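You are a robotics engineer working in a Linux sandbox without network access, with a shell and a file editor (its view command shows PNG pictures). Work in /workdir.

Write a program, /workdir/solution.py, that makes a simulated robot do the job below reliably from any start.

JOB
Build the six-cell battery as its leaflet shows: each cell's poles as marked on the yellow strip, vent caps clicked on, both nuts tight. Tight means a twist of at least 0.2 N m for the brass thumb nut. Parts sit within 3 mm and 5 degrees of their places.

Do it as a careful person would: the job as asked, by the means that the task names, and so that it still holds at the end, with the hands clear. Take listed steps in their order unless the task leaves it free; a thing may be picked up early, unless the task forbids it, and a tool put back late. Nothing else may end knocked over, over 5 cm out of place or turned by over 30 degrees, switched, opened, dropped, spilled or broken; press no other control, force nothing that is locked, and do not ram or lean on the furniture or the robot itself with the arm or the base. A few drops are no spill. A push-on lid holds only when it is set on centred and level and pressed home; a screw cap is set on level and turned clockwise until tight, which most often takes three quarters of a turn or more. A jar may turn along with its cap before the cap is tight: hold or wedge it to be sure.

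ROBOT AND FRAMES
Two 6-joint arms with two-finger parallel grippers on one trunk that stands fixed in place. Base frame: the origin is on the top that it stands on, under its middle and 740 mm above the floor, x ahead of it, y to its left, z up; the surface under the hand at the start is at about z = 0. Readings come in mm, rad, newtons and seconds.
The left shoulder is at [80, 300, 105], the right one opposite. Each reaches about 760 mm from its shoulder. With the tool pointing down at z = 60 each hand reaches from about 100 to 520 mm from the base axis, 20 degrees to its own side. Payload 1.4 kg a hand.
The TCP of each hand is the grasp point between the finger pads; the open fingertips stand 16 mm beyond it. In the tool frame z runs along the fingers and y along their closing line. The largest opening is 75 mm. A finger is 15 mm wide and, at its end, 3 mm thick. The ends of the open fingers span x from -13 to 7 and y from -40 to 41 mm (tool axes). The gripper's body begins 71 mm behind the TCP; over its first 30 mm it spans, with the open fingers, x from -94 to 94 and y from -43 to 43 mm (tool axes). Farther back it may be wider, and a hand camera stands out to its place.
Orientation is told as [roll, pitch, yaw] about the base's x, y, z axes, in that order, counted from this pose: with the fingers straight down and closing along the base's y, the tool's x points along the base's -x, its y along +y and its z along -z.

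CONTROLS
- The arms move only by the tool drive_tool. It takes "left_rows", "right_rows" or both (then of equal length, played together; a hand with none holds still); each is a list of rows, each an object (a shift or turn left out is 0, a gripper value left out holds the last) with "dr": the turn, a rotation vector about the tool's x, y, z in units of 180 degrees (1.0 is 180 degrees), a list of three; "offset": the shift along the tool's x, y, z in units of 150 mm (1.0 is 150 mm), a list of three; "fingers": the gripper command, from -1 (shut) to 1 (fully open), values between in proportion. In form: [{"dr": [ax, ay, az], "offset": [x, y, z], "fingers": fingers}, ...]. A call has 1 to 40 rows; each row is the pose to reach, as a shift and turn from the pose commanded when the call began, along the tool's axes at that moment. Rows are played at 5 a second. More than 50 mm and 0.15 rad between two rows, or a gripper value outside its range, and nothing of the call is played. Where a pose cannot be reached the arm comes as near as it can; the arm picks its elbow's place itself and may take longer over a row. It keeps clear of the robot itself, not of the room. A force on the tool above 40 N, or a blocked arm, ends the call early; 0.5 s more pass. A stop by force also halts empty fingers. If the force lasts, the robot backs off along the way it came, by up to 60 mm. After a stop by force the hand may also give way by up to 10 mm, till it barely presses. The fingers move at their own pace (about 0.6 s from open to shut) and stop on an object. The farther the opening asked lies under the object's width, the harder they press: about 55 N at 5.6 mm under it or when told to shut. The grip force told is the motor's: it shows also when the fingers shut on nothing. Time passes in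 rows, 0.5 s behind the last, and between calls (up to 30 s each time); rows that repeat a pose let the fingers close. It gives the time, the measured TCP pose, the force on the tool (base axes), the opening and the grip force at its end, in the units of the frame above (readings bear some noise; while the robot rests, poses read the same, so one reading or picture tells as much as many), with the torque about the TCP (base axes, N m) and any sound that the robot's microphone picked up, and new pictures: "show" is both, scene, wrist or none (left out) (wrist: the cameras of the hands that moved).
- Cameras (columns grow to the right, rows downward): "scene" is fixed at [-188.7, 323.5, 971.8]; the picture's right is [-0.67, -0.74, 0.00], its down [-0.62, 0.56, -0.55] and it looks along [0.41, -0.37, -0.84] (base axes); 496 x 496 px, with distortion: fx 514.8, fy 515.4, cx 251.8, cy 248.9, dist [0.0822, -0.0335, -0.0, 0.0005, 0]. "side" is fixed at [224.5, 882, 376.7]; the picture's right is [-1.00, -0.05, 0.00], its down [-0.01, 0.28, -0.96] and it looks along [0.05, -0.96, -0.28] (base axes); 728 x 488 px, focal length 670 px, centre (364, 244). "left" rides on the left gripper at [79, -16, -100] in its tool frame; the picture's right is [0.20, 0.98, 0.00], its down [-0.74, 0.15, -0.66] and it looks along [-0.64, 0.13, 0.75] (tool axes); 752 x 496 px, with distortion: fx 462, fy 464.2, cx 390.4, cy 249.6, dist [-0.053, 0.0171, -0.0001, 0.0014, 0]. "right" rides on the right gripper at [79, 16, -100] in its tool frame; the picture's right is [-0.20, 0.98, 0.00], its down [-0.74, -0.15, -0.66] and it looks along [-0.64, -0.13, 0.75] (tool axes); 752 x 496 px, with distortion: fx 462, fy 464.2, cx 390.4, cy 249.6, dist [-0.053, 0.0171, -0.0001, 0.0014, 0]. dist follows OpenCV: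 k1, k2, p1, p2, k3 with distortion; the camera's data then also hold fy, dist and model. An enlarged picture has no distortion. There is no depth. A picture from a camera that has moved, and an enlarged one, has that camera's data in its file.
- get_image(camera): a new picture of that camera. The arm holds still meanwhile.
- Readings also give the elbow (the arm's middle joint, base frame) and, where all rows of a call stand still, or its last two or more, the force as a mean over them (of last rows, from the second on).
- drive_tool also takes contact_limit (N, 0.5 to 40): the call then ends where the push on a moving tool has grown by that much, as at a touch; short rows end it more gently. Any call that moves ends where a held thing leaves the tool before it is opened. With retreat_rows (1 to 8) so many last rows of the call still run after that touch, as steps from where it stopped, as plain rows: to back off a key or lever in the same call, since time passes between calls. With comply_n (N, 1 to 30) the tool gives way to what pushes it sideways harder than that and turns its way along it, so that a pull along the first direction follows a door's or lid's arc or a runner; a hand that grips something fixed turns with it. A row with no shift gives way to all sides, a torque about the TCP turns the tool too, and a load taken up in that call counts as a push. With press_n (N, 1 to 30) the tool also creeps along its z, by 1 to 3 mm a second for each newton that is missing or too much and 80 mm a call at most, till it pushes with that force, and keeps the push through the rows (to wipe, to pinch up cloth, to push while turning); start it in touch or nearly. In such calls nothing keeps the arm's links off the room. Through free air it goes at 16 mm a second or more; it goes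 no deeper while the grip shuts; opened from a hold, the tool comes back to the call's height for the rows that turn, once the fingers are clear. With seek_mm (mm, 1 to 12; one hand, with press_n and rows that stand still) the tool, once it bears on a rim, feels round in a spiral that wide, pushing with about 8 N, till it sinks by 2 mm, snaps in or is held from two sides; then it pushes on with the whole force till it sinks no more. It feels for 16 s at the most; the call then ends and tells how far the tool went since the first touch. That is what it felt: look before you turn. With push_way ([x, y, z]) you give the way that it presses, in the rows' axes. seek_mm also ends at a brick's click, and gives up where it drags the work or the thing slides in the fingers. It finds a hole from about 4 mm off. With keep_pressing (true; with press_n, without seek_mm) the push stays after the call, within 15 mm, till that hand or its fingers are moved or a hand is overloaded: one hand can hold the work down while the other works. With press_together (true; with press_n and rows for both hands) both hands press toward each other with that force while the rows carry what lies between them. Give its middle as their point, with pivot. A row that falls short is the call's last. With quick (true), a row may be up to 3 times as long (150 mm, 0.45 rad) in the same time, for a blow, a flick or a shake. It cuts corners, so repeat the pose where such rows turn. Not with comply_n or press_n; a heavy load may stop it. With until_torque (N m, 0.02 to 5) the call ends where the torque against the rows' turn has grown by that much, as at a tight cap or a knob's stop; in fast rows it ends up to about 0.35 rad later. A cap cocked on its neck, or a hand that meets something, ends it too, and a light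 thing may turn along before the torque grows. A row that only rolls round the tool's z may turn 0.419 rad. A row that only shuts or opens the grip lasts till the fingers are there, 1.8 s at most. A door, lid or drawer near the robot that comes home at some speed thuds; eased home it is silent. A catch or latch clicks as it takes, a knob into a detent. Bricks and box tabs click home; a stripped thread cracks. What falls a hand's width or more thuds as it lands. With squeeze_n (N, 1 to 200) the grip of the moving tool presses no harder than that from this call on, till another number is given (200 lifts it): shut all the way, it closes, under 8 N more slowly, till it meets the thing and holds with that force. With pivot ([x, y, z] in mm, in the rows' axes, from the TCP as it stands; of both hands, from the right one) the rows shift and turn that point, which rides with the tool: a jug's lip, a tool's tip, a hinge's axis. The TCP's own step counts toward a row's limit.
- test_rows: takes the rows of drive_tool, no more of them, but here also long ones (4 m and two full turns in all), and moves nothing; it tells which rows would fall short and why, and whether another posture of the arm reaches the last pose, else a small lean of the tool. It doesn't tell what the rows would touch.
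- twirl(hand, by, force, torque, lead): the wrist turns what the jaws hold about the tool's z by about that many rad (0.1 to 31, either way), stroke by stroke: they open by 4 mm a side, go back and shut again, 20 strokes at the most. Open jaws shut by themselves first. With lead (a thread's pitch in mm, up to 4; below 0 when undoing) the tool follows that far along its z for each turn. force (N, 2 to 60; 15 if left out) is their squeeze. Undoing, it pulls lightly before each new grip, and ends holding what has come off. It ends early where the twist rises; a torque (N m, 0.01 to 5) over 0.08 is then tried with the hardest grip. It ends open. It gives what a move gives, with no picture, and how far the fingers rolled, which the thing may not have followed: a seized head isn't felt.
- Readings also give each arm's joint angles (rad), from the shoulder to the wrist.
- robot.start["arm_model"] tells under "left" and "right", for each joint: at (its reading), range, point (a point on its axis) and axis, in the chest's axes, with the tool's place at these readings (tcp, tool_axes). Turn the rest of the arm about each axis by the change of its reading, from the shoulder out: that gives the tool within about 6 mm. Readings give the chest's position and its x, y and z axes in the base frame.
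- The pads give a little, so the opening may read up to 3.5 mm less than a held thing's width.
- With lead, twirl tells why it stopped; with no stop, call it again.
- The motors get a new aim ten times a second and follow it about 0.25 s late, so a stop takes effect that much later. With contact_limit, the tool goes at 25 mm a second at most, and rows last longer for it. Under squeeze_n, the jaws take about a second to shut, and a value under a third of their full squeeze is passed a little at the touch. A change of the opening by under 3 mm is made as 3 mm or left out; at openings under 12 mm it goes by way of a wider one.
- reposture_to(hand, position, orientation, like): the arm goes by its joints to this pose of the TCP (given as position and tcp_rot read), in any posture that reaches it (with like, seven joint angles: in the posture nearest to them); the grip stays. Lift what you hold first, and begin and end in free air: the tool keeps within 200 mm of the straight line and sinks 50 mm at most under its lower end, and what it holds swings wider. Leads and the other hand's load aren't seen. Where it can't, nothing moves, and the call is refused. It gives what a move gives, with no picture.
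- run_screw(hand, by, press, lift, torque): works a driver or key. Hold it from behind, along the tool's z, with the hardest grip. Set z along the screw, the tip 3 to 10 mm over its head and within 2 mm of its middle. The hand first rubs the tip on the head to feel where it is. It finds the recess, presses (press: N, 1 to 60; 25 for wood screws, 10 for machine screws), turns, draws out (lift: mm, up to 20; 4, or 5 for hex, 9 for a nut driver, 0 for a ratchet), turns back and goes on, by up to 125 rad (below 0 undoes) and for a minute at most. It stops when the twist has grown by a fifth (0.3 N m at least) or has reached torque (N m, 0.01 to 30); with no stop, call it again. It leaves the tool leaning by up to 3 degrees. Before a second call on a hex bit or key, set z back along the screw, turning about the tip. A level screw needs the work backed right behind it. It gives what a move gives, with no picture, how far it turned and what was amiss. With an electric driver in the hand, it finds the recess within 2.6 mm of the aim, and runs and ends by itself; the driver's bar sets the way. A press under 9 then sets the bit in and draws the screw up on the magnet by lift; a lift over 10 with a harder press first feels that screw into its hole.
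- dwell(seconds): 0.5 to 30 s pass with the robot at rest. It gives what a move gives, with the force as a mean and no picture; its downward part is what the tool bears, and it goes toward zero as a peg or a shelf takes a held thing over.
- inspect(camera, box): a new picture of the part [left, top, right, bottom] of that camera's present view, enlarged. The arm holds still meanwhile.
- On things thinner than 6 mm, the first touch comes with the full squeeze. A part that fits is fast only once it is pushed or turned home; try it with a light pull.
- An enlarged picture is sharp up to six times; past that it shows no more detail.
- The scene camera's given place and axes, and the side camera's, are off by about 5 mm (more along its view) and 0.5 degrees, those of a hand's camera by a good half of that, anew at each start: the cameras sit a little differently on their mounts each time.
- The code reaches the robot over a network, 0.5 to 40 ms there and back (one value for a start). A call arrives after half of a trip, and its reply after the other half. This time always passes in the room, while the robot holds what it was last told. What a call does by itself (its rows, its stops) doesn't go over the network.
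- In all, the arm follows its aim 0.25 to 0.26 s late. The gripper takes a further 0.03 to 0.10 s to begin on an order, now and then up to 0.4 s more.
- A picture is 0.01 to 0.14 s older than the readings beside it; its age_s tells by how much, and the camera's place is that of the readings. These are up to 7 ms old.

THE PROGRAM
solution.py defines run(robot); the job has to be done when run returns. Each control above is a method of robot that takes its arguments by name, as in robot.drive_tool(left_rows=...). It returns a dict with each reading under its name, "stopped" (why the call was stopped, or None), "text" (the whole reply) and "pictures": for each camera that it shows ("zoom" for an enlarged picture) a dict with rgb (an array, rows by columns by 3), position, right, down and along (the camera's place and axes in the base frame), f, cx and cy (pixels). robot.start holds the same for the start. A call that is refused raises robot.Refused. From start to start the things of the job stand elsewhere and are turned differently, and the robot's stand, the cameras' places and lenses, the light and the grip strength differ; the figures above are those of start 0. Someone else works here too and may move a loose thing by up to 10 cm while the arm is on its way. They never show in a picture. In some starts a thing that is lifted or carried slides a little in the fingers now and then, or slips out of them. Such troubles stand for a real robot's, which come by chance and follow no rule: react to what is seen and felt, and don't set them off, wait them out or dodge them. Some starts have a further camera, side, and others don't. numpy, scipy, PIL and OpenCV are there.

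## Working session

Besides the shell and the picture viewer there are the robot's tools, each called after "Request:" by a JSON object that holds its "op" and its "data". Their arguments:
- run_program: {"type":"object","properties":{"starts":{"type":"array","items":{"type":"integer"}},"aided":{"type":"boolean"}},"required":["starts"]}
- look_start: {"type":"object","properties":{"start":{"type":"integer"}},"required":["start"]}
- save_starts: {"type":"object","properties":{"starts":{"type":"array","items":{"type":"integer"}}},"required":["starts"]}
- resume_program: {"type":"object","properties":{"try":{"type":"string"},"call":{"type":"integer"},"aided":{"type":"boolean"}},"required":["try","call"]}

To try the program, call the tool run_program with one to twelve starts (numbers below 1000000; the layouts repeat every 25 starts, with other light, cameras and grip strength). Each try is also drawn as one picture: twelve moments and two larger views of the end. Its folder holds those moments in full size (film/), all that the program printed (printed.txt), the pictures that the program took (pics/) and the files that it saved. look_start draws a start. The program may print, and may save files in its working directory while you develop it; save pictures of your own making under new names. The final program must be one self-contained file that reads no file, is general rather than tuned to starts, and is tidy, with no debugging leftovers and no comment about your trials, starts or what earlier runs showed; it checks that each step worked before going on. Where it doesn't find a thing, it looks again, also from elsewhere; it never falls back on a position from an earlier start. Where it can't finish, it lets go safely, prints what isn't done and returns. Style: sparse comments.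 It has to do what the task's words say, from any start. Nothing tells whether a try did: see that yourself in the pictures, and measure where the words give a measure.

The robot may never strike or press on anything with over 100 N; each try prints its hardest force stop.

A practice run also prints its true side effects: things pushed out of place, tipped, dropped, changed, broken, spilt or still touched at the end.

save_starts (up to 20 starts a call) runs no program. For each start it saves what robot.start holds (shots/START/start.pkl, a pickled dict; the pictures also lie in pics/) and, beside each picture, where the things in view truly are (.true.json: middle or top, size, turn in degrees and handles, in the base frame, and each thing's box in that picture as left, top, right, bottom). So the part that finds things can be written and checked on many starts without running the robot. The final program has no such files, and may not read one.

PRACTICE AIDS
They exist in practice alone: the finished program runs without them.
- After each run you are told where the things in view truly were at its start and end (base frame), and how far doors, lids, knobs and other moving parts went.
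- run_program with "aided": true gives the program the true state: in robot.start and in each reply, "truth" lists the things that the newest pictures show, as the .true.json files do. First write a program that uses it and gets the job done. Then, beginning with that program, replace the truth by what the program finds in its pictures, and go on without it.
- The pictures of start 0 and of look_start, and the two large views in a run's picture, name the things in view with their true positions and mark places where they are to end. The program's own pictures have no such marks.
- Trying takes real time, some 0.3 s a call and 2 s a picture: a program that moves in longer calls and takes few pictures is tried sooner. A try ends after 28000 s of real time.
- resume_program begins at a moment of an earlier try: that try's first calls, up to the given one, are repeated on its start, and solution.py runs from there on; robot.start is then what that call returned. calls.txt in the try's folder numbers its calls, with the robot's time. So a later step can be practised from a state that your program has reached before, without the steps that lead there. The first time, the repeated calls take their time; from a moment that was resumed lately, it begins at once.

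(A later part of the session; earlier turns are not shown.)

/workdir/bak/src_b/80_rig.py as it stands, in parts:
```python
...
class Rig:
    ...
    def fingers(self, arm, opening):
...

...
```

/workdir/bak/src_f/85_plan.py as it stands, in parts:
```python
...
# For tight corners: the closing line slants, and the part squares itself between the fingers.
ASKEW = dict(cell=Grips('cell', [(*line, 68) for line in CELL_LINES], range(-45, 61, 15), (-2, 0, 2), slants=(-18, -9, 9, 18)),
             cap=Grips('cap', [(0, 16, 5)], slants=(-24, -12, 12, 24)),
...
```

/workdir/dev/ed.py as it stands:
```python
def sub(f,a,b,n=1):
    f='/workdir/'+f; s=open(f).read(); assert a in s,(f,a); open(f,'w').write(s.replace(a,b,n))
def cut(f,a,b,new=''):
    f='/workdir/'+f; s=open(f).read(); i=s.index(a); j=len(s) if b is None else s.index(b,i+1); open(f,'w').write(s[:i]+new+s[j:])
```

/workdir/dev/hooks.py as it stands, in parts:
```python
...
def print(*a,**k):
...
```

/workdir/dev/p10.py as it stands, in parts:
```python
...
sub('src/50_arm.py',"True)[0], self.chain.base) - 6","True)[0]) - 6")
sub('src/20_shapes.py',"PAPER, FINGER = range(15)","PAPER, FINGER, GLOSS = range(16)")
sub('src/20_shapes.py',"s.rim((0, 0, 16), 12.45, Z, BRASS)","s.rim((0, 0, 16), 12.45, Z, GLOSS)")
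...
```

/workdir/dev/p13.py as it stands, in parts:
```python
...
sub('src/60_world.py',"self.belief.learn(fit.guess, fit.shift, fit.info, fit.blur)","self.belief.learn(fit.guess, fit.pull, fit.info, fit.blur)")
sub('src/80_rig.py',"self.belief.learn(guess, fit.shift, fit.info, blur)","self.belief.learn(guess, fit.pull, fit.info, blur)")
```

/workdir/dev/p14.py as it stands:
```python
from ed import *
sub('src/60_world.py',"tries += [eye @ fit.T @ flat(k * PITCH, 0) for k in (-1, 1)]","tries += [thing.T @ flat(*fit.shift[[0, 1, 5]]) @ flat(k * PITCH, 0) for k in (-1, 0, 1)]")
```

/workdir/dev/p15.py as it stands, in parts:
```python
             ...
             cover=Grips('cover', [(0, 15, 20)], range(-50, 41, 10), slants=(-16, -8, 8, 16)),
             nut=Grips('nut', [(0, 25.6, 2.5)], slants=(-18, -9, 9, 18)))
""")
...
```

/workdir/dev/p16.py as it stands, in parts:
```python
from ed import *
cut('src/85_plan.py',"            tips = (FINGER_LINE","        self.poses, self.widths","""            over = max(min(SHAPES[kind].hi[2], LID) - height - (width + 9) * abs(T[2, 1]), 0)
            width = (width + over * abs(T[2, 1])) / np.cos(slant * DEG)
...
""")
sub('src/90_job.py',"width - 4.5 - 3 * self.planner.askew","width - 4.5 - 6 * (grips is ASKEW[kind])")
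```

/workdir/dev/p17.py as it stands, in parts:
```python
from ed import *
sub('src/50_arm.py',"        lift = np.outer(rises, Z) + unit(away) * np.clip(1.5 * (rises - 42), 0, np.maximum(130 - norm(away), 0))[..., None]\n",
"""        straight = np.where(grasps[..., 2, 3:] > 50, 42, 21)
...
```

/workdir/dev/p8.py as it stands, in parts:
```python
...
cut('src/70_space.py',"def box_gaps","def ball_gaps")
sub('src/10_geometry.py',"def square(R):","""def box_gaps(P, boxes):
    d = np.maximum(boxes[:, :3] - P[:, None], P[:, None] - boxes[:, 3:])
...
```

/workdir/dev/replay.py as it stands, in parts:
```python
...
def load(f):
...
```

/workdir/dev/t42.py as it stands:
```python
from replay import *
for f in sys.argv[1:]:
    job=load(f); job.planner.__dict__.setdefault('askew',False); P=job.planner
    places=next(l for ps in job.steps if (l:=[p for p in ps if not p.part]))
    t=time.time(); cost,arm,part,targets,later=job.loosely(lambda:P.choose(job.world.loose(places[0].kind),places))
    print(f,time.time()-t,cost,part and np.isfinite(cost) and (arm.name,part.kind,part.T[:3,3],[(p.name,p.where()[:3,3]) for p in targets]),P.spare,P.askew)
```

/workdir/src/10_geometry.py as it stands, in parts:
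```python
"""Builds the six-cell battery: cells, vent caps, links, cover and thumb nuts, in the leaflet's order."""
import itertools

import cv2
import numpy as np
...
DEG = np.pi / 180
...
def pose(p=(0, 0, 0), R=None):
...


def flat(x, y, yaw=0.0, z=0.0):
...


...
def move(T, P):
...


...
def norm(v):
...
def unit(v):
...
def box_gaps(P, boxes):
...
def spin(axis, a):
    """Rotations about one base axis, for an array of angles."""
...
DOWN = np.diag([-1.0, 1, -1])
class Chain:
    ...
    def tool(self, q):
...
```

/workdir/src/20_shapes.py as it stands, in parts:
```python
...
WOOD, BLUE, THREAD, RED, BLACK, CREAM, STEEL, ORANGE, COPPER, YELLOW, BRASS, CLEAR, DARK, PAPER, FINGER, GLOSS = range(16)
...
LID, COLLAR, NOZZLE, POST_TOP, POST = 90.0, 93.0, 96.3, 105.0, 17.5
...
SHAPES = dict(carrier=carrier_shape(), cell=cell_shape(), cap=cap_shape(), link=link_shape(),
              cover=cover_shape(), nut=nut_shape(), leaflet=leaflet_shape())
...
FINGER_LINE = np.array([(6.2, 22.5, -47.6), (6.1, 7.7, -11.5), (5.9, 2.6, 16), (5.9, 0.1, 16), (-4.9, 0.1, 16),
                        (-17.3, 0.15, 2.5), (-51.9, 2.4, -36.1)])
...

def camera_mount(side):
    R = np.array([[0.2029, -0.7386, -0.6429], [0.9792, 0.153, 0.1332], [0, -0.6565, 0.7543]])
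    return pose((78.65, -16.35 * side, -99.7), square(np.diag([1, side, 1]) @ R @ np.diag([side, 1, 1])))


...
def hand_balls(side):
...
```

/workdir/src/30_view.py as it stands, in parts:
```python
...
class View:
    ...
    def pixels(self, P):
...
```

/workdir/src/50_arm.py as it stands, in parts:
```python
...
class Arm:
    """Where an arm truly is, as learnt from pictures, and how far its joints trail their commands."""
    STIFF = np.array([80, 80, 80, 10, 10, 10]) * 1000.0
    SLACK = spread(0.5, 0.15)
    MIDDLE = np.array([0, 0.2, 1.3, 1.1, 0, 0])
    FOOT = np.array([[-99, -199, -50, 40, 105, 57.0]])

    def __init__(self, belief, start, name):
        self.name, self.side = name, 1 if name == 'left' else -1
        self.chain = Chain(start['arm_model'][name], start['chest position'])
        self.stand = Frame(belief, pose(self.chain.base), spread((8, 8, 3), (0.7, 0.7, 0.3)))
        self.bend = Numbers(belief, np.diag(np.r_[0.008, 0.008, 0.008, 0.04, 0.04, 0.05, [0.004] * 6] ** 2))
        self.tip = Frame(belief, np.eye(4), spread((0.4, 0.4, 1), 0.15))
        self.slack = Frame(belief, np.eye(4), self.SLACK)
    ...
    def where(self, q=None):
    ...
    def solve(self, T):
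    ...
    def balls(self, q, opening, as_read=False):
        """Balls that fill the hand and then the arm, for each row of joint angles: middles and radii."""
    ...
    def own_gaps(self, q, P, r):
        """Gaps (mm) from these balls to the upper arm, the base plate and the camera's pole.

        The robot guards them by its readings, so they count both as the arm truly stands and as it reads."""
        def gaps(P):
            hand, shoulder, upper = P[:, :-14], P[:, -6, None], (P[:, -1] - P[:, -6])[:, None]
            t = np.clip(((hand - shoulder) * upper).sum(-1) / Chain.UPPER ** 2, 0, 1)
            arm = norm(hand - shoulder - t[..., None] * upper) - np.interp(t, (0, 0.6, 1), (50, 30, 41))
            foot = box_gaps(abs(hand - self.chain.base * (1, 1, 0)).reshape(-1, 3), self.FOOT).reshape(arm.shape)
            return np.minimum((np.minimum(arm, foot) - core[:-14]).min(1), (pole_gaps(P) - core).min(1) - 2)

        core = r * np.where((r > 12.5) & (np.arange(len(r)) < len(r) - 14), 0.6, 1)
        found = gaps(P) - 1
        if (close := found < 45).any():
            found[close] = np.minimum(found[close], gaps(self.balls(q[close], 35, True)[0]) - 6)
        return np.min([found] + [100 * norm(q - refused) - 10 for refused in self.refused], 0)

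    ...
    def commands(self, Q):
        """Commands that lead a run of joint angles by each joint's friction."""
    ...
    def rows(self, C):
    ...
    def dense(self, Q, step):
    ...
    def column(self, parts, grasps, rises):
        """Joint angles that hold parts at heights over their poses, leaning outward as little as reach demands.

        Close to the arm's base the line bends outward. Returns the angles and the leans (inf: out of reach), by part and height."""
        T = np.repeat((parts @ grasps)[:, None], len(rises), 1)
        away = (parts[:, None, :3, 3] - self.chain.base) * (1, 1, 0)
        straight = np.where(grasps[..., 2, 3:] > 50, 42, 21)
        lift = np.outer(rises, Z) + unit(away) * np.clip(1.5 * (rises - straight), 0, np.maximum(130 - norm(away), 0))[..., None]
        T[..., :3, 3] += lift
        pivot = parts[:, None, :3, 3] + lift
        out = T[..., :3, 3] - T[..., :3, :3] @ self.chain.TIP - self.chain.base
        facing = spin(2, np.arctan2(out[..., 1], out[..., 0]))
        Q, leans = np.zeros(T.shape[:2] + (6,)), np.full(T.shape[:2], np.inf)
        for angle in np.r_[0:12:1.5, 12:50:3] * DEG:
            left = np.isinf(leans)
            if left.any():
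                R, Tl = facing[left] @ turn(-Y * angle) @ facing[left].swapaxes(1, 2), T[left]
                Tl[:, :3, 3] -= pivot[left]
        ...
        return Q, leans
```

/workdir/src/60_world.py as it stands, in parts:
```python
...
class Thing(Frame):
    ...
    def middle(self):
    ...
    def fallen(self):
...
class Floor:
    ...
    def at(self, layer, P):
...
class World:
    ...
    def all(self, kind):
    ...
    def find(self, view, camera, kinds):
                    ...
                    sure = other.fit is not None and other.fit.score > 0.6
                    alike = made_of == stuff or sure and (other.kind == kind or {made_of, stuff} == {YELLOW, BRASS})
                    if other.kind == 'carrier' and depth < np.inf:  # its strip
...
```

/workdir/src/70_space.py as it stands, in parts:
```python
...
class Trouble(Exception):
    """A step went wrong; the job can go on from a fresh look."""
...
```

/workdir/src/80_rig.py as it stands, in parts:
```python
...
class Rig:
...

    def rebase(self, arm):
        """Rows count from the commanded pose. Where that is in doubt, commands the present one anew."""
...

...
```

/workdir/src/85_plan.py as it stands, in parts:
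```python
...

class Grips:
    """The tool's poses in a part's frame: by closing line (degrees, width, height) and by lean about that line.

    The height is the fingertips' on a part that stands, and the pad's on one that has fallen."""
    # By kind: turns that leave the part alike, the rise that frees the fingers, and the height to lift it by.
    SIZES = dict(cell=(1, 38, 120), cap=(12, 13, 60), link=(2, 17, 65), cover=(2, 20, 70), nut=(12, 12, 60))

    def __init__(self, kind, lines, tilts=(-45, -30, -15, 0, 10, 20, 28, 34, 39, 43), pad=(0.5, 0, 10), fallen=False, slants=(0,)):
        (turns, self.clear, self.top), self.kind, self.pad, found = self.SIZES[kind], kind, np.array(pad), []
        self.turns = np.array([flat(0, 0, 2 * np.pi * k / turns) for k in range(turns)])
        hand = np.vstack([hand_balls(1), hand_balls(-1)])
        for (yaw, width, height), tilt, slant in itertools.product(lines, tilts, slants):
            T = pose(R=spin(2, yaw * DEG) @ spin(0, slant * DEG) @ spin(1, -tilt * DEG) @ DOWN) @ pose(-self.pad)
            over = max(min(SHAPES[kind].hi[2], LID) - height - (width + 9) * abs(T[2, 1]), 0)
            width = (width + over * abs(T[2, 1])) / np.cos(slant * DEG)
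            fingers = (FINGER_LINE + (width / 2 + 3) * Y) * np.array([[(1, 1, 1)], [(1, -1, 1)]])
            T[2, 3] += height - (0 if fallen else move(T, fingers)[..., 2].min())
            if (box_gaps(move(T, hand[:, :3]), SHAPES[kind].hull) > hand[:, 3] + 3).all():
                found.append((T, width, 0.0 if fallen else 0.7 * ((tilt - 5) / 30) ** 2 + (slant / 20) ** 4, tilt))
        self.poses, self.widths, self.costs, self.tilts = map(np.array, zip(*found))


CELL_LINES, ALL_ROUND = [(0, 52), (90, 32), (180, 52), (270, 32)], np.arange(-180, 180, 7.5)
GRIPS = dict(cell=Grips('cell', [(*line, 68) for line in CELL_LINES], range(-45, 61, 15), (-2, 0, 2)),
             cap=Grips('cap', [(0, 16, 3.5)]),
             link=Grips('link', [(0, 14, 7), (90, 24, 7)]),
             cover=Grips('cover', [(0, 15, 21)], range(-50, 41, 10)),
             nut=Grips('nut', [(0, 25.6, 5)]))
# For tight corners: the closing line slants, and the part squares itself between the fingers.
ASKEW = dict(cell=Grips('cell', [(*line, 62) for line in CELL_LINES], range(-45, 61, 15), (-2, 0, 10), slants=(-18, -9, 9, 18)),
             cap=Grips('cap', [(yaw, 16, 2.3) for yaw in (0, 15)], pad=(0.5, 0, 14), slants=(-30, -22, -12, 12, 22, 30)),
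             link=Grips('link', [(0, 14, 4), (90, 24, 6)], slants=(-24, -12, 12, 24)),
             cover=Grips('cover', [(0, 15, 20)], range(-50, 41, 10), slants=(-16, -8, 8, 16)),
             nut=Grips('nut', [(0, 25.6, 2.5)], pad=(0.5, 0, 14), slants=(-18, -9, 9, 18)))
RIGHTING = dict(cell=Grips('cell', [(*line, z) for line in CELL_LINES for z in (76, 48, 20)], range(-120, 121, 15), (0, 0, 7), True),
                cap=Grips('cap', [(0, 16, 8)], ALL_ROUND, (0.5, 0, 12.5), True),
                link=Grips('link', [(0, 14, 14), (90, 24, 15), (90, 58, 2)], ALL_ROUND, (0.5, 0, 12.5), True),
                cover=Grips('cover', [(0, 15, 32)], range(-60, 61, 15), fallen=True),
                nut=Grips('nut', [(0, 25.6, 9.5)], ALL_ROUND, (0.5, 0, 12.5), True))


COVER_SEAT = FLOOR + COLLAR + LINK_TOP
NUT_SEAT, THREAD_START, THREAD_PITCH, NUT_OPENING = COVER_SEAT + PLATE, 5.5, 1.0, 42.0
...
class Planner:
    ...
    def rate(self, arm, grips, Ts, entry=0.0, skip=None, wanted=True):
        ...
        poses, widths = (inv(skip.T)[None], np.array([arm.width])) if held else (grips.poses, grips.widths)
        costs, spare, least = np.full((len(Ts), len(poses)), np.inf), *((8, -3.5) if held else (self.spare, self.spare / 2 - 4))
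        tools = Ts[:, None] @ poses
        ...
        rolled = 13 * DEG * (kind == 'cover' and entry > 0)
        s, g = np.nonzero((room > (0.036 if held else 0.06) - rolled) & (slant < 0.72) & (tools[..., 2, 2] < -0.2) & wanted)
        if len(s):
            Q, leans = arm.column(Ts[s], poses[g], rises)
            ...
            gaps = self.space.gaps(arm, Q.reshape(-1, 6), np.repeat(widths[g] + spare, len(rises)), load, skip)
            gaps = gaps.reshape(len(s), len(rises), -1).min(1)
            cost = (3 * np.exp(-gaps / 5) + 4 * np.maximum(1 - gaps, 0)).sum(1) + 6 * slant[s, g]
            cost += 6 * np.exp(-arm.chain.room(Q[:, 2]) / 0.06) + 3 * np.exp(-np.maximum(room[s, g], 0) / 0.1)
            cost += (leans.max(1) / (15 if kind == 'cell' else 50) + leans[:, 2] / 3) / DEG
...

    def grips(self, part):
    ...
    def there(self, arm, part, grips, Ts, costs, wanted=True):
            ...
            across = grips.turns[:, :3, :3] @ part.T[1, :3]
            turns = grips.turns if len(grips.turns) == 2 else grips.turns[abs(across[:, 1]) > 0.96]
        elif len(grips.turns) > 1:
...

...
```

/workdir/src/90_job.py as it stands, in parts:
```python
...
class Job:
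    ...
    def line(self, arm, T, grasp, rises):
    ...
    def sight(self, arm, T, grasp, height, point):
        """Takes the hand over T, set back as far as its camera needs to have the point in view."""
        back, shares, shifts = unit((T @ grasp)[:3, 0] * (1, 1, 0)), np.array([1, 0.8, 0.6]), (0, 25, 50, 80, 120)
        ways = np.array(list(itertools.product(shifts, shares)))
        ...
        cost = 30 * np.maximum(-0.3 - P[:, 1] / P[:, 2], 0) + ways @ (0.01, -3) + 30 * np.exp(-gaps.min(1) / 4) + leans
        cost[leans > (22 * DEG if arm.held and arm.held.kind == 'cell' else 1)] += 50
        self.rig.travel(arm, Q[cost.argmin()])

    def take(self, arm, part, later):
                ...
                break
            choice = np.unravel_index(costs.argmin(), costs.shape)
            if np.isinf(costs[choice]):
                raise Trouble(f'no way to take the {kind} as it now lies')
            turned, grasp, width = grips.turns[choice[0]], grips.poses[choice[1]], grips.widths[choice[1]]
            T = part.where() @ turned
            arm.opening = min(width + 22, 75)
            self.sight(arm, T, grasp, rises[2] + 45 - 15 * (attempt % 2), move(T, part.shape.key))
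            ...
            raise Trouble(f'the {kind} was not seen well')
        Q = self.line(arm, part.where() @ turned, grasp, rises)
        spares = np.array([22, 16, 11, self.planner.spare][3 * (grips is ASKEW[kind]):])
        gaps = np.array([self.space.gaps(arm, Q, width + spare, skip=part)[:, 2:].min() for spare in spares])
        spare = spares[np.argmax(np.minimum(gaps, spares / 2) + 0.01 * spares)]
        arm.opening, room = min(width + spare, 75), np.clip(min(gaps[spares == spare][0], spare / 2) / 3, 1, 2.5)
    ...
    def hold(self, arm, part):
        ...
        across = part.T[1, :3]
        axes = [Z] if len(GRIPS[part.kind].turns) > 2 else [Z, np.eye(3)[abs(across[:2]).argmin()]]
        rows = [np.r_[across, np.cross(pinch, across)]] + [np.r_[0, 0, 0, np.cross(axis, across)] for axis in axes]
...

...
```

```bash
cd /workdir && cat > dev/p18.py <<'E'
from ed import *
f='src/85_plan.py'
cut(f,"            over = max(min(SHAPES[kind].hi[2], LID)","            if (box_gaps(move(T, hand","""            across, top = T[:3, 1], min(SHAPES[kind].hi[2], LID)
            if not fallen:
                width = (width + max(top - height - (width + 9) * abs(across[2]), 0) * abs(across[2])) / np.cos(slant * DEG)
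                T[2, 3] -= lowest_tip(T, width + 6)
            T[2, 3] += height
            if slant and not fallen:
                T[:2, 3] += ((top + height) / 2 * Z - T[:3, 3]) @ across * across[:2] / (across[:2] @ across[:2])
""")
sub(f,"for yaw in (0, 15)], pad=(0.5, 0, 14), slants","for yaw in (0, 15)], slants")
sub(f,"[(0, 25.6, 2.5)], pad=(0.5, 0, 14), slants","[(0, 25.6, 2.5)], slants")
sub(f,"range(-45, 61, 15), (-2, 0, 10), slants","range(-45, 61, 15), (-2, 0, 2), slants")
sub(f,"*((8, -3.5) if held else","*((3, -1) if held else")
sub(f,"""        s, g = np.nonzero((room > (0.036 if held else 0.06) - rolled) & (slant < 0.72) & (tools[..., 2, 2] < -0.2) & wanted)
""","""        wanted = wanted & (slant < 0.72) & (tools[..., 2, 2] < -0.2) & (lowest_tip(tools, widths + spare) > 0.5 - 2 * bool(held))
        s, g = np.nonzero((room > (0.036 if held else 0.06) - rolled) & wanted)
""")
sub(f,"""            gaps = gaps.reshape(len(s), len(rises), -1).min(1)
""","""            gaps = gaps.reshape(len(s), len(rises), -1).min(1)
            gaps[:, :5] += 2.5 * bool(held)
""")
f='src/20_shapes.py'
sub(f,"def camera_mount(side):",'''def lowest_tip(T, opening):
    """The height of the fingers' lowest point, by pose of the tool."""
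    up = T[..., 2, :3]
    return T[..., 2, 3] + (up[..., ::2] @ FINGER_LINE[:, ::2].T - abs(up[..., 1:2]) * (FINGER_LINE[:, 1] + np.expand_dims(opening, -1) / 2)).min(-1)


def camera_mount(side):''')
f='src/60_world.py'
sub(f,"""alike = made_of == stuff or sure and (other.kind == kind or {made_of, stuff} == {YELLOW, BRASS})""",
"""alike = made_of == stuff or sure and other.kind == kind or {made_of, stuff} == {YELLOW, BRASS} and (sure or other.sightings > 2)""")
f='src/50_arm.py'
sub(f,"FOOT = np.array([[-99, -199, -50, 40, 105, 57.0]])","FOOT = np.array([[-99, -199, -50, 39, 105, 59.0]])")
sub(f,"np.interp(t, (0, 0.6, 1), (50, 30, 41))","np.interp(t, (0.15, 0.3, 1), (50, 39, 41))")
sub(f,"""            return np.minimum((np.minimum(arm, foot) - core""","""            foot = np.minimum(foot, norm(hand - self.chain.base * (1, 1, 0.51)) - 58)
            return np.minimum((np.minimum(arm, foot) - core""")
sub(f,"gaps(self.balls(q[close], 35, True)[0]) - 6)","gaps(self.balls(q[close], 35, True)[0]) - 3)")
sub(f,"""        T[..., :3, 3] += lift
""","""        across = unit(T[..., :3, 1] * (1, 1, 0))
        between_fingers = unit(away) - across * (unit(away) * across).sum(-1, keepdims=True)
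        lift += between_fingers * (np.minimum(rises, 21) * np.clip((105 - norm(away)) / 30, 0, 0.8) * (straight < 42))[..., None]
        T[..., :3, 3] += lift
""")
f='src/80_rig.py'
sub(f,"    def rebase(self, arm):",'''    def allows(self, arm, Q):
        """Whether the robot's guard lets the hand down this line. It is asked where that passes close to its own body."""
        if arm.own_gaps(Q, *arm.balls(Q, arm.opening)).min() > 14:
            return True
        C = arm.commands(np.vstack([Q[[0, 0]], arm.dense(Q, 0.15)[-30:], Q[-1] + (0, 0.003, 0.004, 0.005, 0, 0)]))
        try:
            text = self.robot.test_rows(**{arm.name + '_rows': arm.rows(C)})['text']
        except self.robot.Refused:
            return True
        return all(int(row) < 4 for row in re.findall(r'\\d+', text.split('(')[0]))

    def rebase(self, arm):''')
f='src/90_job.py'
cut(f,"        back, shares, shifts = unit(","        cost[leans >","""        back, shares, shifts = unit((T @ grasp)[:3, 0] * (1, 1, 0)), np.array([1, 0.8, 0.6]), (-50, -25, 0, 25, 50, 80, 120)
        ways, frame = np.array(list(itertools.product(shifts, shares))), self.rig.frames[arm.name]
        Q, leans = arm.column(np.array([pose(k * back) @ T for k in shifts]), grasp, shares * height)
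        Q, leans = Q.reshape(-1, 6), leans.ravel()
        eyes = arm.where(Q) @ arm.mount.T
        P = ((point - eyes[:, :3, 3])[:, None] @ eyes[:, :3, :3])[:, 0]
        gaps = self.space.gaps(arm, Q, max(arm.opening, arm.width * bool(arm.held)), arm.held and move(arm.held.T, arm.held.shape.bulk))
        cost = 30 * np.maximum(-0.3 - P[:, 1] / P[:, 2], 0) + abs(ways) @ (0.01, -3) + 30 * np.exp(-gaps.min(1) / 4) + leans
        if not arm.held:
            cost += 6 * (frame.at(frame.clear, frame.pixels(P[:, None] + np.outer((-7, 0, 7), X))) == 0).mean(1)
""")
cut(f,"            choice = np.unravel_index(costs.argmin(), costs.shape)\n","            arm.opening = min(width + 22, 75)","""            choice = np.unravel_index(costs.argmin(), costs.shape)
            if np.isinf(costs[choice]):
                raise Trouble(f'no way to take the {kind} as it now lies')
            T, grasp = part.where() @ grips.turns[choice[0]], grips.poses[choice[1]]
""")
sub(f,"            arm.opening = min(width + 22, 75)","            arm.opening = min(grips.widths[choice[1]] + 22, 75)")
cut(f,"        Q = self.line(arm, part.where() @ turned, grasp, rises)\n","        spare = spares[np.argmax","""        costs[choice] -= 2
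        for s, g in zip(*np.unravel_index(np.argsort(costs, None)[:min(np.isfinite(costs).sum(), 40)], costs.shape)):
            turned, grasp, width = grips.turns[s], grips.poses[g], grips.widths[g]
            Q = self.line(arm, part.where() @ turned, grasp, rises)
            if rig.allows(arm, Q[3::-1]):
                break
            arm.refused.append(Q[0])
        else:
            raise Trouble(f'the {kind} lies too close to the {arm.name} arm')
        spares = np.array([22, 16, 11, self.planner.spare][3 * (grips is ASKEW[kind]):])
        spares = spares[(lowest_tip(part.where() @ turned @ grasp, width + spares) > 1) | (spares == spares[-1])]
        gaps = np.array([self.space.gaps(arm, Q, width + spare, skip=part)[:, 2:].min() for spare in spares])
""")
sub('src/10_geometry.py','import itertools\n','import itertools\nimport re\n')
E
cd dev && python3 p18.py && cd .. && head -20 src/10_geometry.py && grep -n "def unit" -A3 src/10_geometry.py && export OMP_NUM_THREADS=1 && python3 dev/t42.py runs/037_start162/job0377.pkl runs/037_start164/job0362.pkl runs/037_start163/job0{3,4}*.pkl; ls /tmp/sv*
```

```text
"""Builds the six-cell battery: cells, vent caps, links, cover and thumb nuts, in the leaflet's order."""
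import itertools
import re

import cv2
import numpy as np

cv2.setNumThreads(1)
X, Y, Z = np.eye(3)
DEG = np.pi / 180


# ---------------------------------------------------------------- geometry

def turn(v):
    return cv2.Rodrigues(np.asarray(v, float))[0]


def turn_of(R):
    return cv2.Rodrigues(np.ascontiguousarray(R[:3, :3]))[0].ravel()
80:def unit(v):
81-    return v / (norm(v)[..., None] + 1e-12)
82-
83-
runs/037_start162/job0377.pkl 16.51232933998108 32.534750098096175 ('right', 'cap', array([ -10.38, -291.76,   -0.  ]), [('vent cap 3', array([285.11, -11.64,  97.97]))]) 1.0 True
runs/037_start164/job0362.pkl 1.7777342796325684 inf False 1.0 False
runs/037_start163/job0312.pkl 2.4532387256622314 2.972990414074541 ('right', 'cap', array([ 427.79, -253.63,    0.  ]), [('vent cap 1', array([311.12, -39.36,  97.87])), ('vent cap 2', array([309.8 , -80.34,  97.87])), ('vent cap 4', array([ 307.5 , -165.17,   98.06])), ('vent cap 6', array([ 305.24, -249.15,   97.97]))]) 8.0 False
runs/037_start163/job0337.pkl 1.8386280536651611 3.838949216401563 ('right', 'cap', array([ 380.19, -284.12,   -0.  ]), [('vent cap 1', array([311.38, -39.43,  97.88])), ('vent cap 4', array([ 307.85, -165.25,   97.99])), ('vent cap 6', array([ 305.59, -249.2 ,   98.03]))]) 8.0 False
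runs/037_start163/job0361.pkl 9.508032321929932 3.9668811343396433 ('right', 'cap', array([ 134.83, -303.58,    0.  ]), [('vent cap 4', array([ 307.8 , -165.42,   98.06])), ('vent cap 6', array([ 305.58, -249.4 ,   98.15]))]) 6.0 True
runs/037_start163/job0393.pkl 1.4689948558807373 6.751582466097875 ('right', 'cap', array([ 631.85, -443.12,   -0.  ]), [('vent cap 4', array([ 306.69, -164.96,   98.02]))]) 6.0 True
runs/037_start163/job0403.pkl 1.211747646331787 inf False 1.0 False
runs/037_start163/job0411.pkl 1.8737540245056152 11.571612054768476 ('right', 'cap', array([ 656.2, -436. ,   -0. ]), [('vent cap 4', array([ 307.65, -164.85,   98.03]))]) 6.0 True
runs/037_start163/job0425.pkl 2.031754732131958 13.115023447461805 ('right', 'cap', array([ 655.34, -438.32,   -0.01]), [('vent cap 4', array([ 307.34, -165.16,   98.03]))]) 6.0 True
runs/037_start163/job0429.pkl 2.233952522277832 13.209891560165882 ('right', 'cap', array([ 655.46, -437.9 ,   -0.01]), [('vent cap 4', array([ 307.41, -164.8 ,   98.03]))]) 6.0 True
runs/037_start163/job0439.pkl 1.7648468017578125 inf False 1.0 False
runs/037_start163/job0441.pkl 1.8199853897094727 inf False 1.0 False
runs/037_start163/job0443.pkl 1.9309816360473633 inf False 1.0 False
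runs/037_start163/job0445.pkl 1.799393892288208 inf False 1.0 False
runs/037_start163/job0447.pkl 1.5819165706634521 inf False 1.0 False
runs/037_start163/job0449.pkl 1.8115556240081787 inf False 1.0 False
runs/037_start163/job0451.pkl 1.9994044303894043 inf False 1.0 False
runs/037_start163/job0453.pkl 2.023386240005493 inf False 1.0 False
runs/037_start163/job0455.pkl 1.943751335144043 inf False 1.0 False
runs/037_start163/job0457.pkl 2.089022636413574 inf False 1.0 False
runs/037_start163/job0459.pkl 2.0386929512023926 inf False 1.0 False
runs/037_start163/job0461.pkl 2.0513765811920166 inf False 1.0 False
runs/037_start163/job0463.pkl 1.9906010627746582 inf False 1.0 False
/tmp/sv117.pkl
/tmp/sv137.pkl
/tmp/sv138.pkl
/tmp/sv139.pkl
```

```bash
cd /workdir && export OMP_NUM_THREADS=1 && cat > dev/t70.py <<'E'
from replay import *
job=load(sys.argv[1]); P=job.planner; W=job.world
kind=sys.argv[2]; p=np.array(sys.argv[3:5],float); part=min(W.all(kind),key=lambda t:norm(t.where()[:2,3]-p))
print(part.middle(),part.where()[:3,2],[(t.kind,t.middle().round()) for t in W.things if norm(t.where()[:2,3]-p)<150])
names=['own','table','walls','clutter','other']
sets=[RIGHTING[kind],Grips(kind,[(0,16,8)],ALL_ROUND,(0.5,0,12.5),True,(-25,25)),Grips(kind,[(0,16,8)],(0,15),(0.5,0,12.5),True,(65,90,115,245,270,295))] if part.fallen() else [GRIPS[kind],ASKEW[kind]]
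for grips in sets:
  for arm in job.rig.arms:
    rises=P.rises(kind,0); Ts=part.where()@grips.turns; tools=Ts[:,None]@grips.poses; room=arm.solve(tools)[1]; tip=lowest_tip(tools,grips.widths+4)
    s,g=np.nonzero((room>.04)&(tip>-3)&(tools[...,2,2]<-.2))
    if not len(s): continue
    Q,le=arm.column(Ts[s],grips.poses[g],rises); gp=job.space.gaps(arm,Q.reshape(-1,6),np.repeat(grips.widths[g]+4,6),None,part).reshape(len(s),6,-1)
    gp[:,:,1]+=10*(gp[:,:,1]>0)
    print(len(grips.poses),arm.name,len(s))
    for i in np.argsort(-gp.min((1,2)))[:5]:
        k=gp[i].min(0).argmin(); T=tools[s[i],g[i]]
        print('  ',grips.tilts[g[i]],'slant %.0f lean %.0f tip %.1f'%(np.degrees(np.arcsin(T[2,1])),np.degrees(np.arccos(-T[2,2])),tip[s[i],g[i]]),Q[i,0],(le[i]/DEG).round(),gp[i].min(1).round(1),names[k] if k<5 else k)
E
python3 dev/t70.py runs/037_start162/job0377.pkl cap -10 -291; python3 dev/t70.py runs/037_start164/job0362.pkl cap 155 -267
```

```text
[ -10.38 -291.76    7.85] [-0.  0.  1.] [('cap', array([ -10., -292.,    8.]))]
10 left 8
   43 slant -0 lean 43 tip 3.5 [-1.8   0.96  0.88  0.63  0.48  0.66] [0. 0. 0. 0. 0. 0.] [-53.  -50.5 -48.6 -53.2 -57.6 -48.6] other
   43 slant 0 lean 43 tip 3.5 [-1.64  0.86  1.11  0.41 -0.31 -0.29] [0. 0. 0. 0. 0. 0.] [-55.3 -58.8 -57.4 -58.6 -56.7 -48. ] other
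   43 slant 0 lean 43 tip 3.5 [-1.72  0.82  1.18  0.33  0.1   0.17] [0. 0. 0. 0. 0. 0.] [-55.7 -59.3 -57.8 -50.1 -53.6 -48.7] other
   39 slant 0 lean 39 tip 3.5 [-1.65  0.92  0.95  0.57 -0.28 -0.3 ] [0. 0. 0. 0. 0. 0.] [-49.  -52.6 -57.2 -63.8 -61.1 -50.4] other
   39 slant 0 lean 39 tip 3.5 [-1.72  0.88  1.03  0.49  0.09  0.17] [0. 0. 0. 0. 0. 0.] [-58.9 -64.1 -62.1 -55.8 -57.6 -51.4] other
10 right 44
   -45 slant 0 lean 45 tip 3.5 [ 2.73  0.33  2.36  1.26  0.11 -0.03] [ 0.  0.  0.  0.  3. 12.] [-6.2 -2.1  1.  11.9 22.2 29.6] own
   -45 slant 0 lean 45 tip 3.5 [ 2.34  0.29  2.42  1.22  0.21 -0.13] [0. 0. 0. 0. 0. 4.] [-7.  -8.8 -9.8  3.6 25.2 40. ] own
   -30 slant 0 lean 30 tip 3.5 [ 2.39 -0.03  2.53  1.17  0.18 -0.2 ] [0. 0. 0. 0. 0. 0.] [-10.3 -10.2 -10.1   2.4  21.6  40. ] own
   -15 slant 0 lean 15 tip 3.5 [ 2.47 -0.36  2.62  1.15  0.13 -0.31] [0. 0. 0. 0. 0. 0.] [-17.9 -17.7 -17.7  -5.6  12.8  40. ] own
   -45 slant -0 lean 45 tip 3.5 [ 1.93  0.21  2.53  1.18  0.29 -0.21] [0. 0. 0. 0. 0. 0.] [-20.1 -19.2 -18.2  -8.6   6.3  22.8] own
120 left 240
   -15 slant 30 lean 33 tip 2.8 [-1.81  0.78  1.29  0.43  0.11 -1.77] [0. 0. 0. 0. 0. 0.] [-24.4 -21.1 -16.9 -13.9 -19.9 -24.7] other
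   -30 slant 30 lean 41 tip 2.8 [-1.83  0.72  1.52  0.13  0.21 -1.98] [0. 0. 0. 0. 0. 0.] [-26.5 -25.9 -25.2 -23.5 -21.4 -19.2] own
   43 slant -30 lean 51 tip 2.8 [-1.8   0.75  1.36  0.26  0.58  1.33] [0. 0. 0. 0. 0. 0.] [-26.2 -26.  -24.4 -28.3 -27.3 -27.6] other
   43 slant 30 lean 51 tip 2.8 [-1.67  0.69  1.5   0.05 -0.35 -0.95] [0. 0. 0. 0. 0. 0.] [-17.5 -20.6 -24.8 -28.9 -29.8 -28.1] other
   43 slant 30 lean 51 tip 2.8 [-1.73  0.68  1.52 -0.01 -0.1  -0.73] [0. 0. 0. 0. 0. 0.] [-16.2 -21.6 -25.9 -29.9 -28.9 -29.3] other
120 right 635
   -30 slant 30 lean 41 tip 2.8 [2.75 0.19 2.39 1.28 0.25 0.66] [ 0.  0.  0.  0.  3. 10.] [-2.7  0.9  6.  19.5 27.  33.1] own
   -30 slant -12 lean 32 tip 2.5 [ 2.89  0.07  2.45  1.21 -0.01 -0.29] [0. 0. 0. 0. 0. 2.] [-4.9 -3.7 -0.7 15.  32.7 40. ] own
   -15 slant 30 lean 33 tip 2.8 [ 2.77 -0.02  2.47  1.25  0.27  0.82] [0. 0. 0. 0. 0. 2.] [-5.4 -2.2  1.9 19.1 34.1 40. ] own
   -30 slant 30 lean 41 tip 2.8 [2.93 0.2  2.38 1.29 0.19 0.72] [ 0.  0.  0.  0.  4. 15.] [-6.9 -4.   0.6 18.5 30.9 40. ] own
   -45 slant -12 lean 46 tip 2.5 [ 2.82  0.35  2.34  1.28  0.03 -0.24] [ 0.  0.  0.  0.  6. 15.] [-8.2 -3.7 -0.2 16.3 31.1 40. ] table
[ 155.05 -265.67    7.9 ] [-0.22 -0.97 -0.  ] [('nut', array([ 222., -235.,    8.])), ('nut', array([ 248., -312.,    8.])), ('cap', array([ 155., -266.,    8.]))]
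48 left 9
   142.5 slant 0 lean 52 tip 1.5 [-1.33  0.64  1.61 -0.04 -0.38 -0.25] [0. 0. 0. 0. 0. 0.] [-11.4  -2.9  -0.2  -1.2  -6.   -4.3] table
   135.0 slant 0 lean 45 tip 1.6 [-1.35  0.7   1.42  0.22 -0.33 -0.28] [0. 0. 0. 0. 0. 0.] [-15.6 -12.7 -10.4 -13.6 -20.5 -17.4] other
   150.0 slant 0 lean 60 tip 1.5 [-1.32  0.61  1.76 -0.31 -0.42 -0.2 ] [0. 0. 0. 0. 0. 0.] [-30.5 -22.  -13.5   7.1   3.9   0.9] table
   127.5 slant 0 lean 37 tip 1.8 [-1.37  0.79  1.19  0.48 -0.27 -0.3 ] [0. 0. 0. 0. 0. 0.] [-28.9 -26.8 -31.9 -37.3 -41.3 -42.8] other
   157.5 slant 0 lean 67 tip 1.6 [-1.3   0.62  1.89 -0.58 -0.47 -0.15] [0. 0. 0. 0. 0. 0.] [-49.4 -40.9 -32.4 -18.1  -3.7   2.7] table
48 right 55
   105.0 slant -30 lean 33 tip -2.5 [ 0.12 -0.09  2.48  1.26 -0.07 -1.8 ] [0. 0. 0. 0. 0. 6.] [ 8.4  7.5  7.7 18.8 18.1 24.4] own
   -82.5 slant 30 lean 31 tip -2.0 [ 0.22 -0.12  2.48  1.13  0.35  1.23] [0. 0. 0. 0. 0. 0.] [ 7.5  8.7 10.  11.2 19.5 26.5] 6
   -75.0 slant 30 lean 33 tip -2.5 [ 0.08 -0.16  2.5   1.14  0.42  1.34] [0. 0. 0. 0. 0. 0.] [ 9.6  7.1  5.6 20.6 29.6 29.8] own
   97.5 slant -30 lean 31 tip -2.0 [-0.02 -0.14  2.51  1.23 -0.01 -1.69] [0. 0. 0. 0. 0. 0.] [ 4.8  3.3  2.9 18.  21.6 25.1] own
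   -67.5 slant 30 lean 37 tip -3.0 [-0.06 -0.18  2.53  1.16  0.49  1.47] [0. 0. 0. 0. 0. 0.] [ 5.9  3.5  1.7 16.1 26.  27.5] own
96 left 22
   142.5 slant 0 lean 52 tip 1.5 [-1.44  0.6   1.68 -0.13  0.05  0.1 ] [0. 0. 0. 0. 0. 0.] [-18.6 -15.  -10.5  -5.5  -5.6  -5.7] other
   142.5 slant -0 lean 52 tip 1.5 [-1.25  0.79  1.29  0.35 -0.74 -0.69] [0. 0. 0. 0. 0. 0.] [-11.3  -2.8  -1.  -13.8 -22.7 -19.2] other
   135.0 slant -27 lean 40 tip -3.0 [-1.28  0.85  1.13  0.5  -0.43  0.28] [0. 0. 0. 0. 0. 0.] [  5.2   3.6  -4.4 -16.9 -24.  -26.7] other
   135.0 slant 0 lean 45 tip 1.6 [-1.43  0.66  1.49  0.14  0.04  0.1 ] [0. 0. 0. 0. 0. 0.] [-28.8 -24.2 -18.8 -13.6 -14.5 -12. ] other
   135.0 slant -0 lean 45 tip 1.6 [-1.29  0.85  1.11  0.57 -0.63 -0.73] [0. 0. 0. 0. 0. 0.] [ -7.1  -4.8  -4.6 -18.4 -29.1 -27.4] other
96 right 110
   -112.5 slant 27 lean 28 tip -0.5 [ 0.76 -0.05  2.45  1.14  0.1   1.2 ] [0. 0. 0. 0. 0. 0.] [13.9 15.9 14.7 26.  33.5 31.6] table
   105.0 slant -27 lean 27 tip -1.0 [ 0.12 -0.14  2.49  1.18 -0.08 -1.37] [0. 0. 0. 0. 0. 0.] [13.6 12.1 10.7 24.3 31.9 30.5] own
   97.5 slant -27 lean 28 tip -0.4 [-0.02 -0.11  2.5   1.16 -0.01 -1.25] [0. 0. 0. 0. 0. 0.] [12.6 12.5 10.7 23.5 31.2 30.5] own
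   90.0 slant -27 lean 30 tip -0.8 [-0.15 -0.06  2.5   1.15  0.05 -1.14] [0. 0. 0. 0. 0. 0.] [12.3 12.2 10.2 23.  30.4 30.1] own
   -120.0 slant 27 lean 31 tip -1.0 [0.87 0.02 2.44 1.14 0.04 1.11] [0. 0. 0. 0. 0. 0.] [10.1 12.4 13.4 29.8 33.4 32.5] own
12 left 15
   15 slant -21 lean 27 tip -0.4 [-1.23  1.2   0.47  1.16 -0.43  1.26] [0. 2. 2. 3. 3. 4.] [  2.    8.5  13.5  12.1  -0.9 -11. ] other
   0 slant 21 lean 38 tip -1.2 [-1.6   0.71  1.53  0.26  0.35 -1.95] [0. 0. 0. 0. 0. 0.] [-19.3 -21.1 -21.8 -20.1 -15.2 -16.1] other
   15 slant -21 lean 51 tip -2.6 [-1.53  0.67  1.52  0.15  0.54  1.07] [0. 0. 0. 0. 0. 0.] [-19.8 -21.5 -22.  -20.  -15.5 -14.5] other
   15 slant 21 lean 27 tip -0.4 [-1.52  0.71  1.39  0.49  0.07 -2.  ] [0. 0. 0. 0. 0. 0.] [-21.8 -22.  -21.  -16.6 -13.4 -12.4] other
   0 slant 21 lean 38 tip -2.2 [-1.29  1.06  0.67  1.15 -0.67 -1.86] [0. 0. 0. 0. 2. 3.] [-13.1  -9.6  -4.9  -8.7 -12.9 -23.3] other
12 right 26
   0 slant -25 lean 25 tip -0.6 [ 0.63 -0.17  2.49  1.08 -0.27 -0.84] [0. 0. 0. 0. 0. 0.] [13.2 11.1  9.9 22.6 26.2 26.2] own
   0 slant 0 lean 30 tip 2.2 [ 0.04  0.08  2.42  1.07  0.15 -0.17] [0. 0. 0. 0. 0. 0.] [ 1.5  4.   6.7 23.9 29.8 29.8] own
   15 slant -25 lean 29 tip -1.8 [ 0.89 -0.31  2.57  1.1  -0.41 -1.05] [0. 0. 0. 0. 0. 0.] [ 2.7  0.1 -1.5 13.5 24.1 26.2] own
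   15 slant 0 lean 15 tip 3.1 [ 0.11 -0.23  2.53  1.01  0.1  -0.26] [0. 0. 0. 0. 0. 0.] [-3.6 -2.3 -0.4 15.9 28.6 30.7] own
   0 slant 0 lean 0 tip 4.4 [ 0.23 -0.56  2.64  0.99  0.01 -0.39] [0. 0. 0. 0. 0. 0.] [-1.6 -4.  -6.1  8.4 19.3 22. ] own
```

```bash
cd /workdir && export OMP_NUM_THREADS=1 && cat > dev/p19.py <<'E'
from ed import *
f='src/85_plan.py'
cut(f,"class Grips:","COVER_SEAT =",'''class Grips:
    """The tool's poses in a part's frame: by closing line (degrees, width, height), by tilt about that line and by its slant.

    The height is the fingertips' on a part that stands, and the pad's on one that has fallen."""
    # By kind: turns that leave the part alike, the rise that frees the fingers, and the height to lift it by.
    SIZES = dict(cell=(1, 38, 120), cap=(12, 13, 60), link=(2, 17, 65), cover=(2, 20, 70), nut=(12, 12, 60))

    def __init__(self, kind, ways, pad=(0.5, 0, 10), fallen=False):
        (turns, self.clear, self.top), self.kind, self.pad, found = self.SIZES[kind], kind, np.array(pad), []
        self.turns = np.array([flat(0, 0, 2 * np.pi * k / turns) for k in range(turns)])
        hand, top = np.vstack([hand_balls(1), hand_balls(-1)]), min(SHAPES[kind].hi[2], LID)
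        for (yaw, width, height), tilt, slant in ways:
            T = pose(height * Z, spin(2, yaw * DEG) @ spin(0, slant * DEG) @ spin(1, -tilt * DEG) @ DOWN) @ pose(-self.pad)
            across = T[:3, 1]
            if not fallen:
                width = (width + max(top - height - (width + 9) * abs(across[2]), 0) * abs(across[2])) / np.cos(slant * DEG)
                T[2, 3] += height - lowest_tip(T, width + 6)
                T[:2, 3] += ((top + height) / 2 * Z - T[:3, 3]) @ across * across[:2] / (across[:2] @ across[:2])
            if (box_gaps(move(T, hand[:, :3]), SHAPES[kind].hull) > hand[:, 3] + 3).all():
                found.append((T, width, 2.0 * bool(slant) if fallen else 0.7 * ((tilt - 5) / 30) ** 2 + (slant / 20) ** 4, tilt))
        self.poses, self.widths, self.costs, self.tilts = map(np.array, zip(*found))


def holds(lines, tilts=(-45, -30, -15, 0, 10, 20, 28, 34, 39, 43), slants=(0,)):
    return list(itertools.product(lines, tilts, slants))


CELL_LINES, ALL_ROUND = [(0, 52), (90, 32), (180, 52), (270, 32)], np.arange(-180, 180, 7.5)
GRIPS = dict(cell=Grips('cell', holds([(*line, 68) for line in CELL_LINES], range(-45, 61, 15)), (-2, 0, 2)),
             cap=Grips('cap', holds([(0, 16, 3.5)])),
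             link=Grips('link', holds([(0, 14, 7), (90, 24, 7)])),
             cover=Grips('cover', holds([(0, 15, 21)], range(-50, 41, 10))),
             nut=Grips('nut', holds([(0, 25.6, 5)])))
# For tight corners: the closing line slants, and the part squares itself between the fingers.
ASKEW = dict(cell=Grips('cell', holds([(*line, 62) for line in CELL_LINES], range(-45, 61, 15), (-18, -9, 9, 18)), (-2, 0, 2)),
             cap=Grips('cap', holds([(0, 16, 2.3), (15, 16, 2.3)], slants=(-30, -22, -12, 12, 22, 30))),
             link=Grips('link', holds([(0, 14, 4), (90, 24, 6)], slants=(-24, -12, 12, 24))),
             cover=Grips('cover', holds([(0, 15, 20)], range(-50, 41, 10), (-16, -8, 8, 16))),
             nut=Grips('nut', holds([(0, 25.6, 2.5)], slants=(-18, -9, 9, 18))))
RIGHTING = dict(cell=Grips('cell', holds([(*line, z) for line in CELL_LINES for z in (76, 48, 20)], range(-120, 121, 15)), (0, 0, 7), True),
                cap=Grips('cap', holds([(0, 16, 8)], ALL_ROUND) + holds([(0, 16, 8)], (0, 10, 20), (-90, 90)), (0.5, 0, 12.5), True),
                link=Grips('link', holds([(0, 14, 14), (90, 24, 15), (90, 58, 2)], ALL_ROUND), (0.5, 0, 12.5), True),
                cover=Grips('cover', holds([(0, 15, 32)], range(-60, 61, 15)), fallen=True),
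                nut=Grips('nut', holds([(0, 25.6, 9.5)], ALL_ROUND), (0.5, 0, 12.5), True))


''')
sub(f,"grips.turns[abs(across[:, 1]) > 0.96]","grips.turns[abs(across[:, 0]) < 0.28]")
sub(f,"""            gaps[:, :5] += 2.5 * bool(held)
""","""            gaps[:, :5] += 2.5 if held else (8 - spare, 0, 0, 0, 0)
""")
f='src/90_job.py'
sub(f,"axes = [Z] if len(GRIPS[part.kind].turns) > 2 else [Z, np.eye(3)[abs(across[:2]).argmin()]]",
"axes = [Z] if len(GRIPS[part.kind].turns) > 2 and abs(across[2]) < 0.7 else np.delete(np.eye(3), abs(across).argmax(), 0)")
E
cd dev && python3 p19.py && cd .. && python3 dev/t42.py runs/037_start162/job0377.pkl runs/037_start164/job0362.pkl; cat > dev/t71.py <<'E'
from replay import *
job=load('runs/037_start162/job0377.pkl'); arm=job.rig.arms[1]; S=job.space
goal=np.array([2.96,0.12,2.15,1.5,0.21,0.7]); print(arm.q,S.gaps(arm,goal,38).min())
out=[]
for b in np.arange(-1.0,0.11,.15):
  for c in np.arange(1.2,2.5,.2):
    for d in (0.9,1.2,1.45):
      for g in (-1.5,0,1.5):
        Q=np.array([[a,b,c,d,0,g] for a in np.linspace(.7,2.96,16)]); G=S.gaps(arm,Q,38); out.append((G.min(),b,c,d,g,G.min(0).argmin(),G.min(1).argmin(),arm.where(Q[0])[2,3]))
for o in sorted(out,reverse=True)[:25]: print(np.array(o))
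E
python3 dev/t71.py
```

```text
runs/037_start162/job0377.pkl 5.047480583190918 23.00120008979773 ('right', 'cap', array([ -10.38, -291.76,   -0.  ]), [('vent cap 3', array([285.11, -11.64,  97.97]))]) 6.0 True
runs/037_start164/job0362.pkl 10.644949197769165 7.577318226827217 ('right', 'cap', array([ 156.82, -258.03,    7.9 ]), [('a free spot', array([ 187.88, -132.44,    7.9 ]))]) 1.0 False
[ 0.76 -0.18  1.8   1.18 -0.37 -0.65] 21.81473259468443
[ 37.25  -0.4    1.8    1.45   0.     0.     9.   207.68]
[ 32.04  -0.4    1.8    1.45   1.5    0.     9.   221.81]
[ 31.08  -0.4    1.8    1.45  -1.5    0.     7.   219.98]
[ 31.01  -0.4    1.6    1.45   0.     2.     6.   263.31]
[ 29.9   -0.25   1.2    1.45   0.     0.     8.   349.91]
[ 26.81  -0.4    2.     1.45   1.5    0.     8.   164.19]
[ 26.81  -0.4    2.     1.45   0.     0.     8.   157.54]
[ 26.81  -0.4    2.     1.45  -1.5    0.     8.   161.5 ]
[ 26.6   -0.4    2.2    1.45   1.5    0.     8.   113.81]
[ 26.6   -0.4    2.2    1.45  -1.5    0.     8.   110.34]
[ 24.75  -0.4    1.6    1.45   1.5    0.     9.   284.38]
[ 20.34  -0.4    1.4    1.45   1.5    2.     6.   349.41]
[ 20.34  -0.4    1.4    1.45   0.     2.     6.   322.23]
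[ 20.34  -0.4    1.4    1.45  -1.5    2.     6.   349.42]
[ 20.34  -0.4    1.4    1.2    0.     2.     6.   359.83]
[ 20.15  -0.4    1.6    1.45  -1.5    0.     7.   283.47]
[ 19.68  -0.4    1.6    1.2    0.     0.     8.   290.77]
[19.44 -0.55  2.4   1.2   1.5   2.    6.   83.35]
[19.44 -0.55  2.4   1.2  -1.5   2.    6.   80.65]
[ 19.44  -0.55   2.2    1.45   1.5    2.     6.   132.6 ]
[ 19.44  -0.55   2.2    1.45  -1.5    2.     6.   129.71]
[ 19.44  -0.55   2.2    1.2    1.5    2.     6.   143.36]
[ 19.44  -0.55   2.2    1.2    0.     2.     6.   129.24]
[ 19.44  -0.55   2.2    1.2   -1.5    2.     6.   141.53]
[14.82 -0.4   2.4   1.2   1.5   0.    5.   62.85]
```

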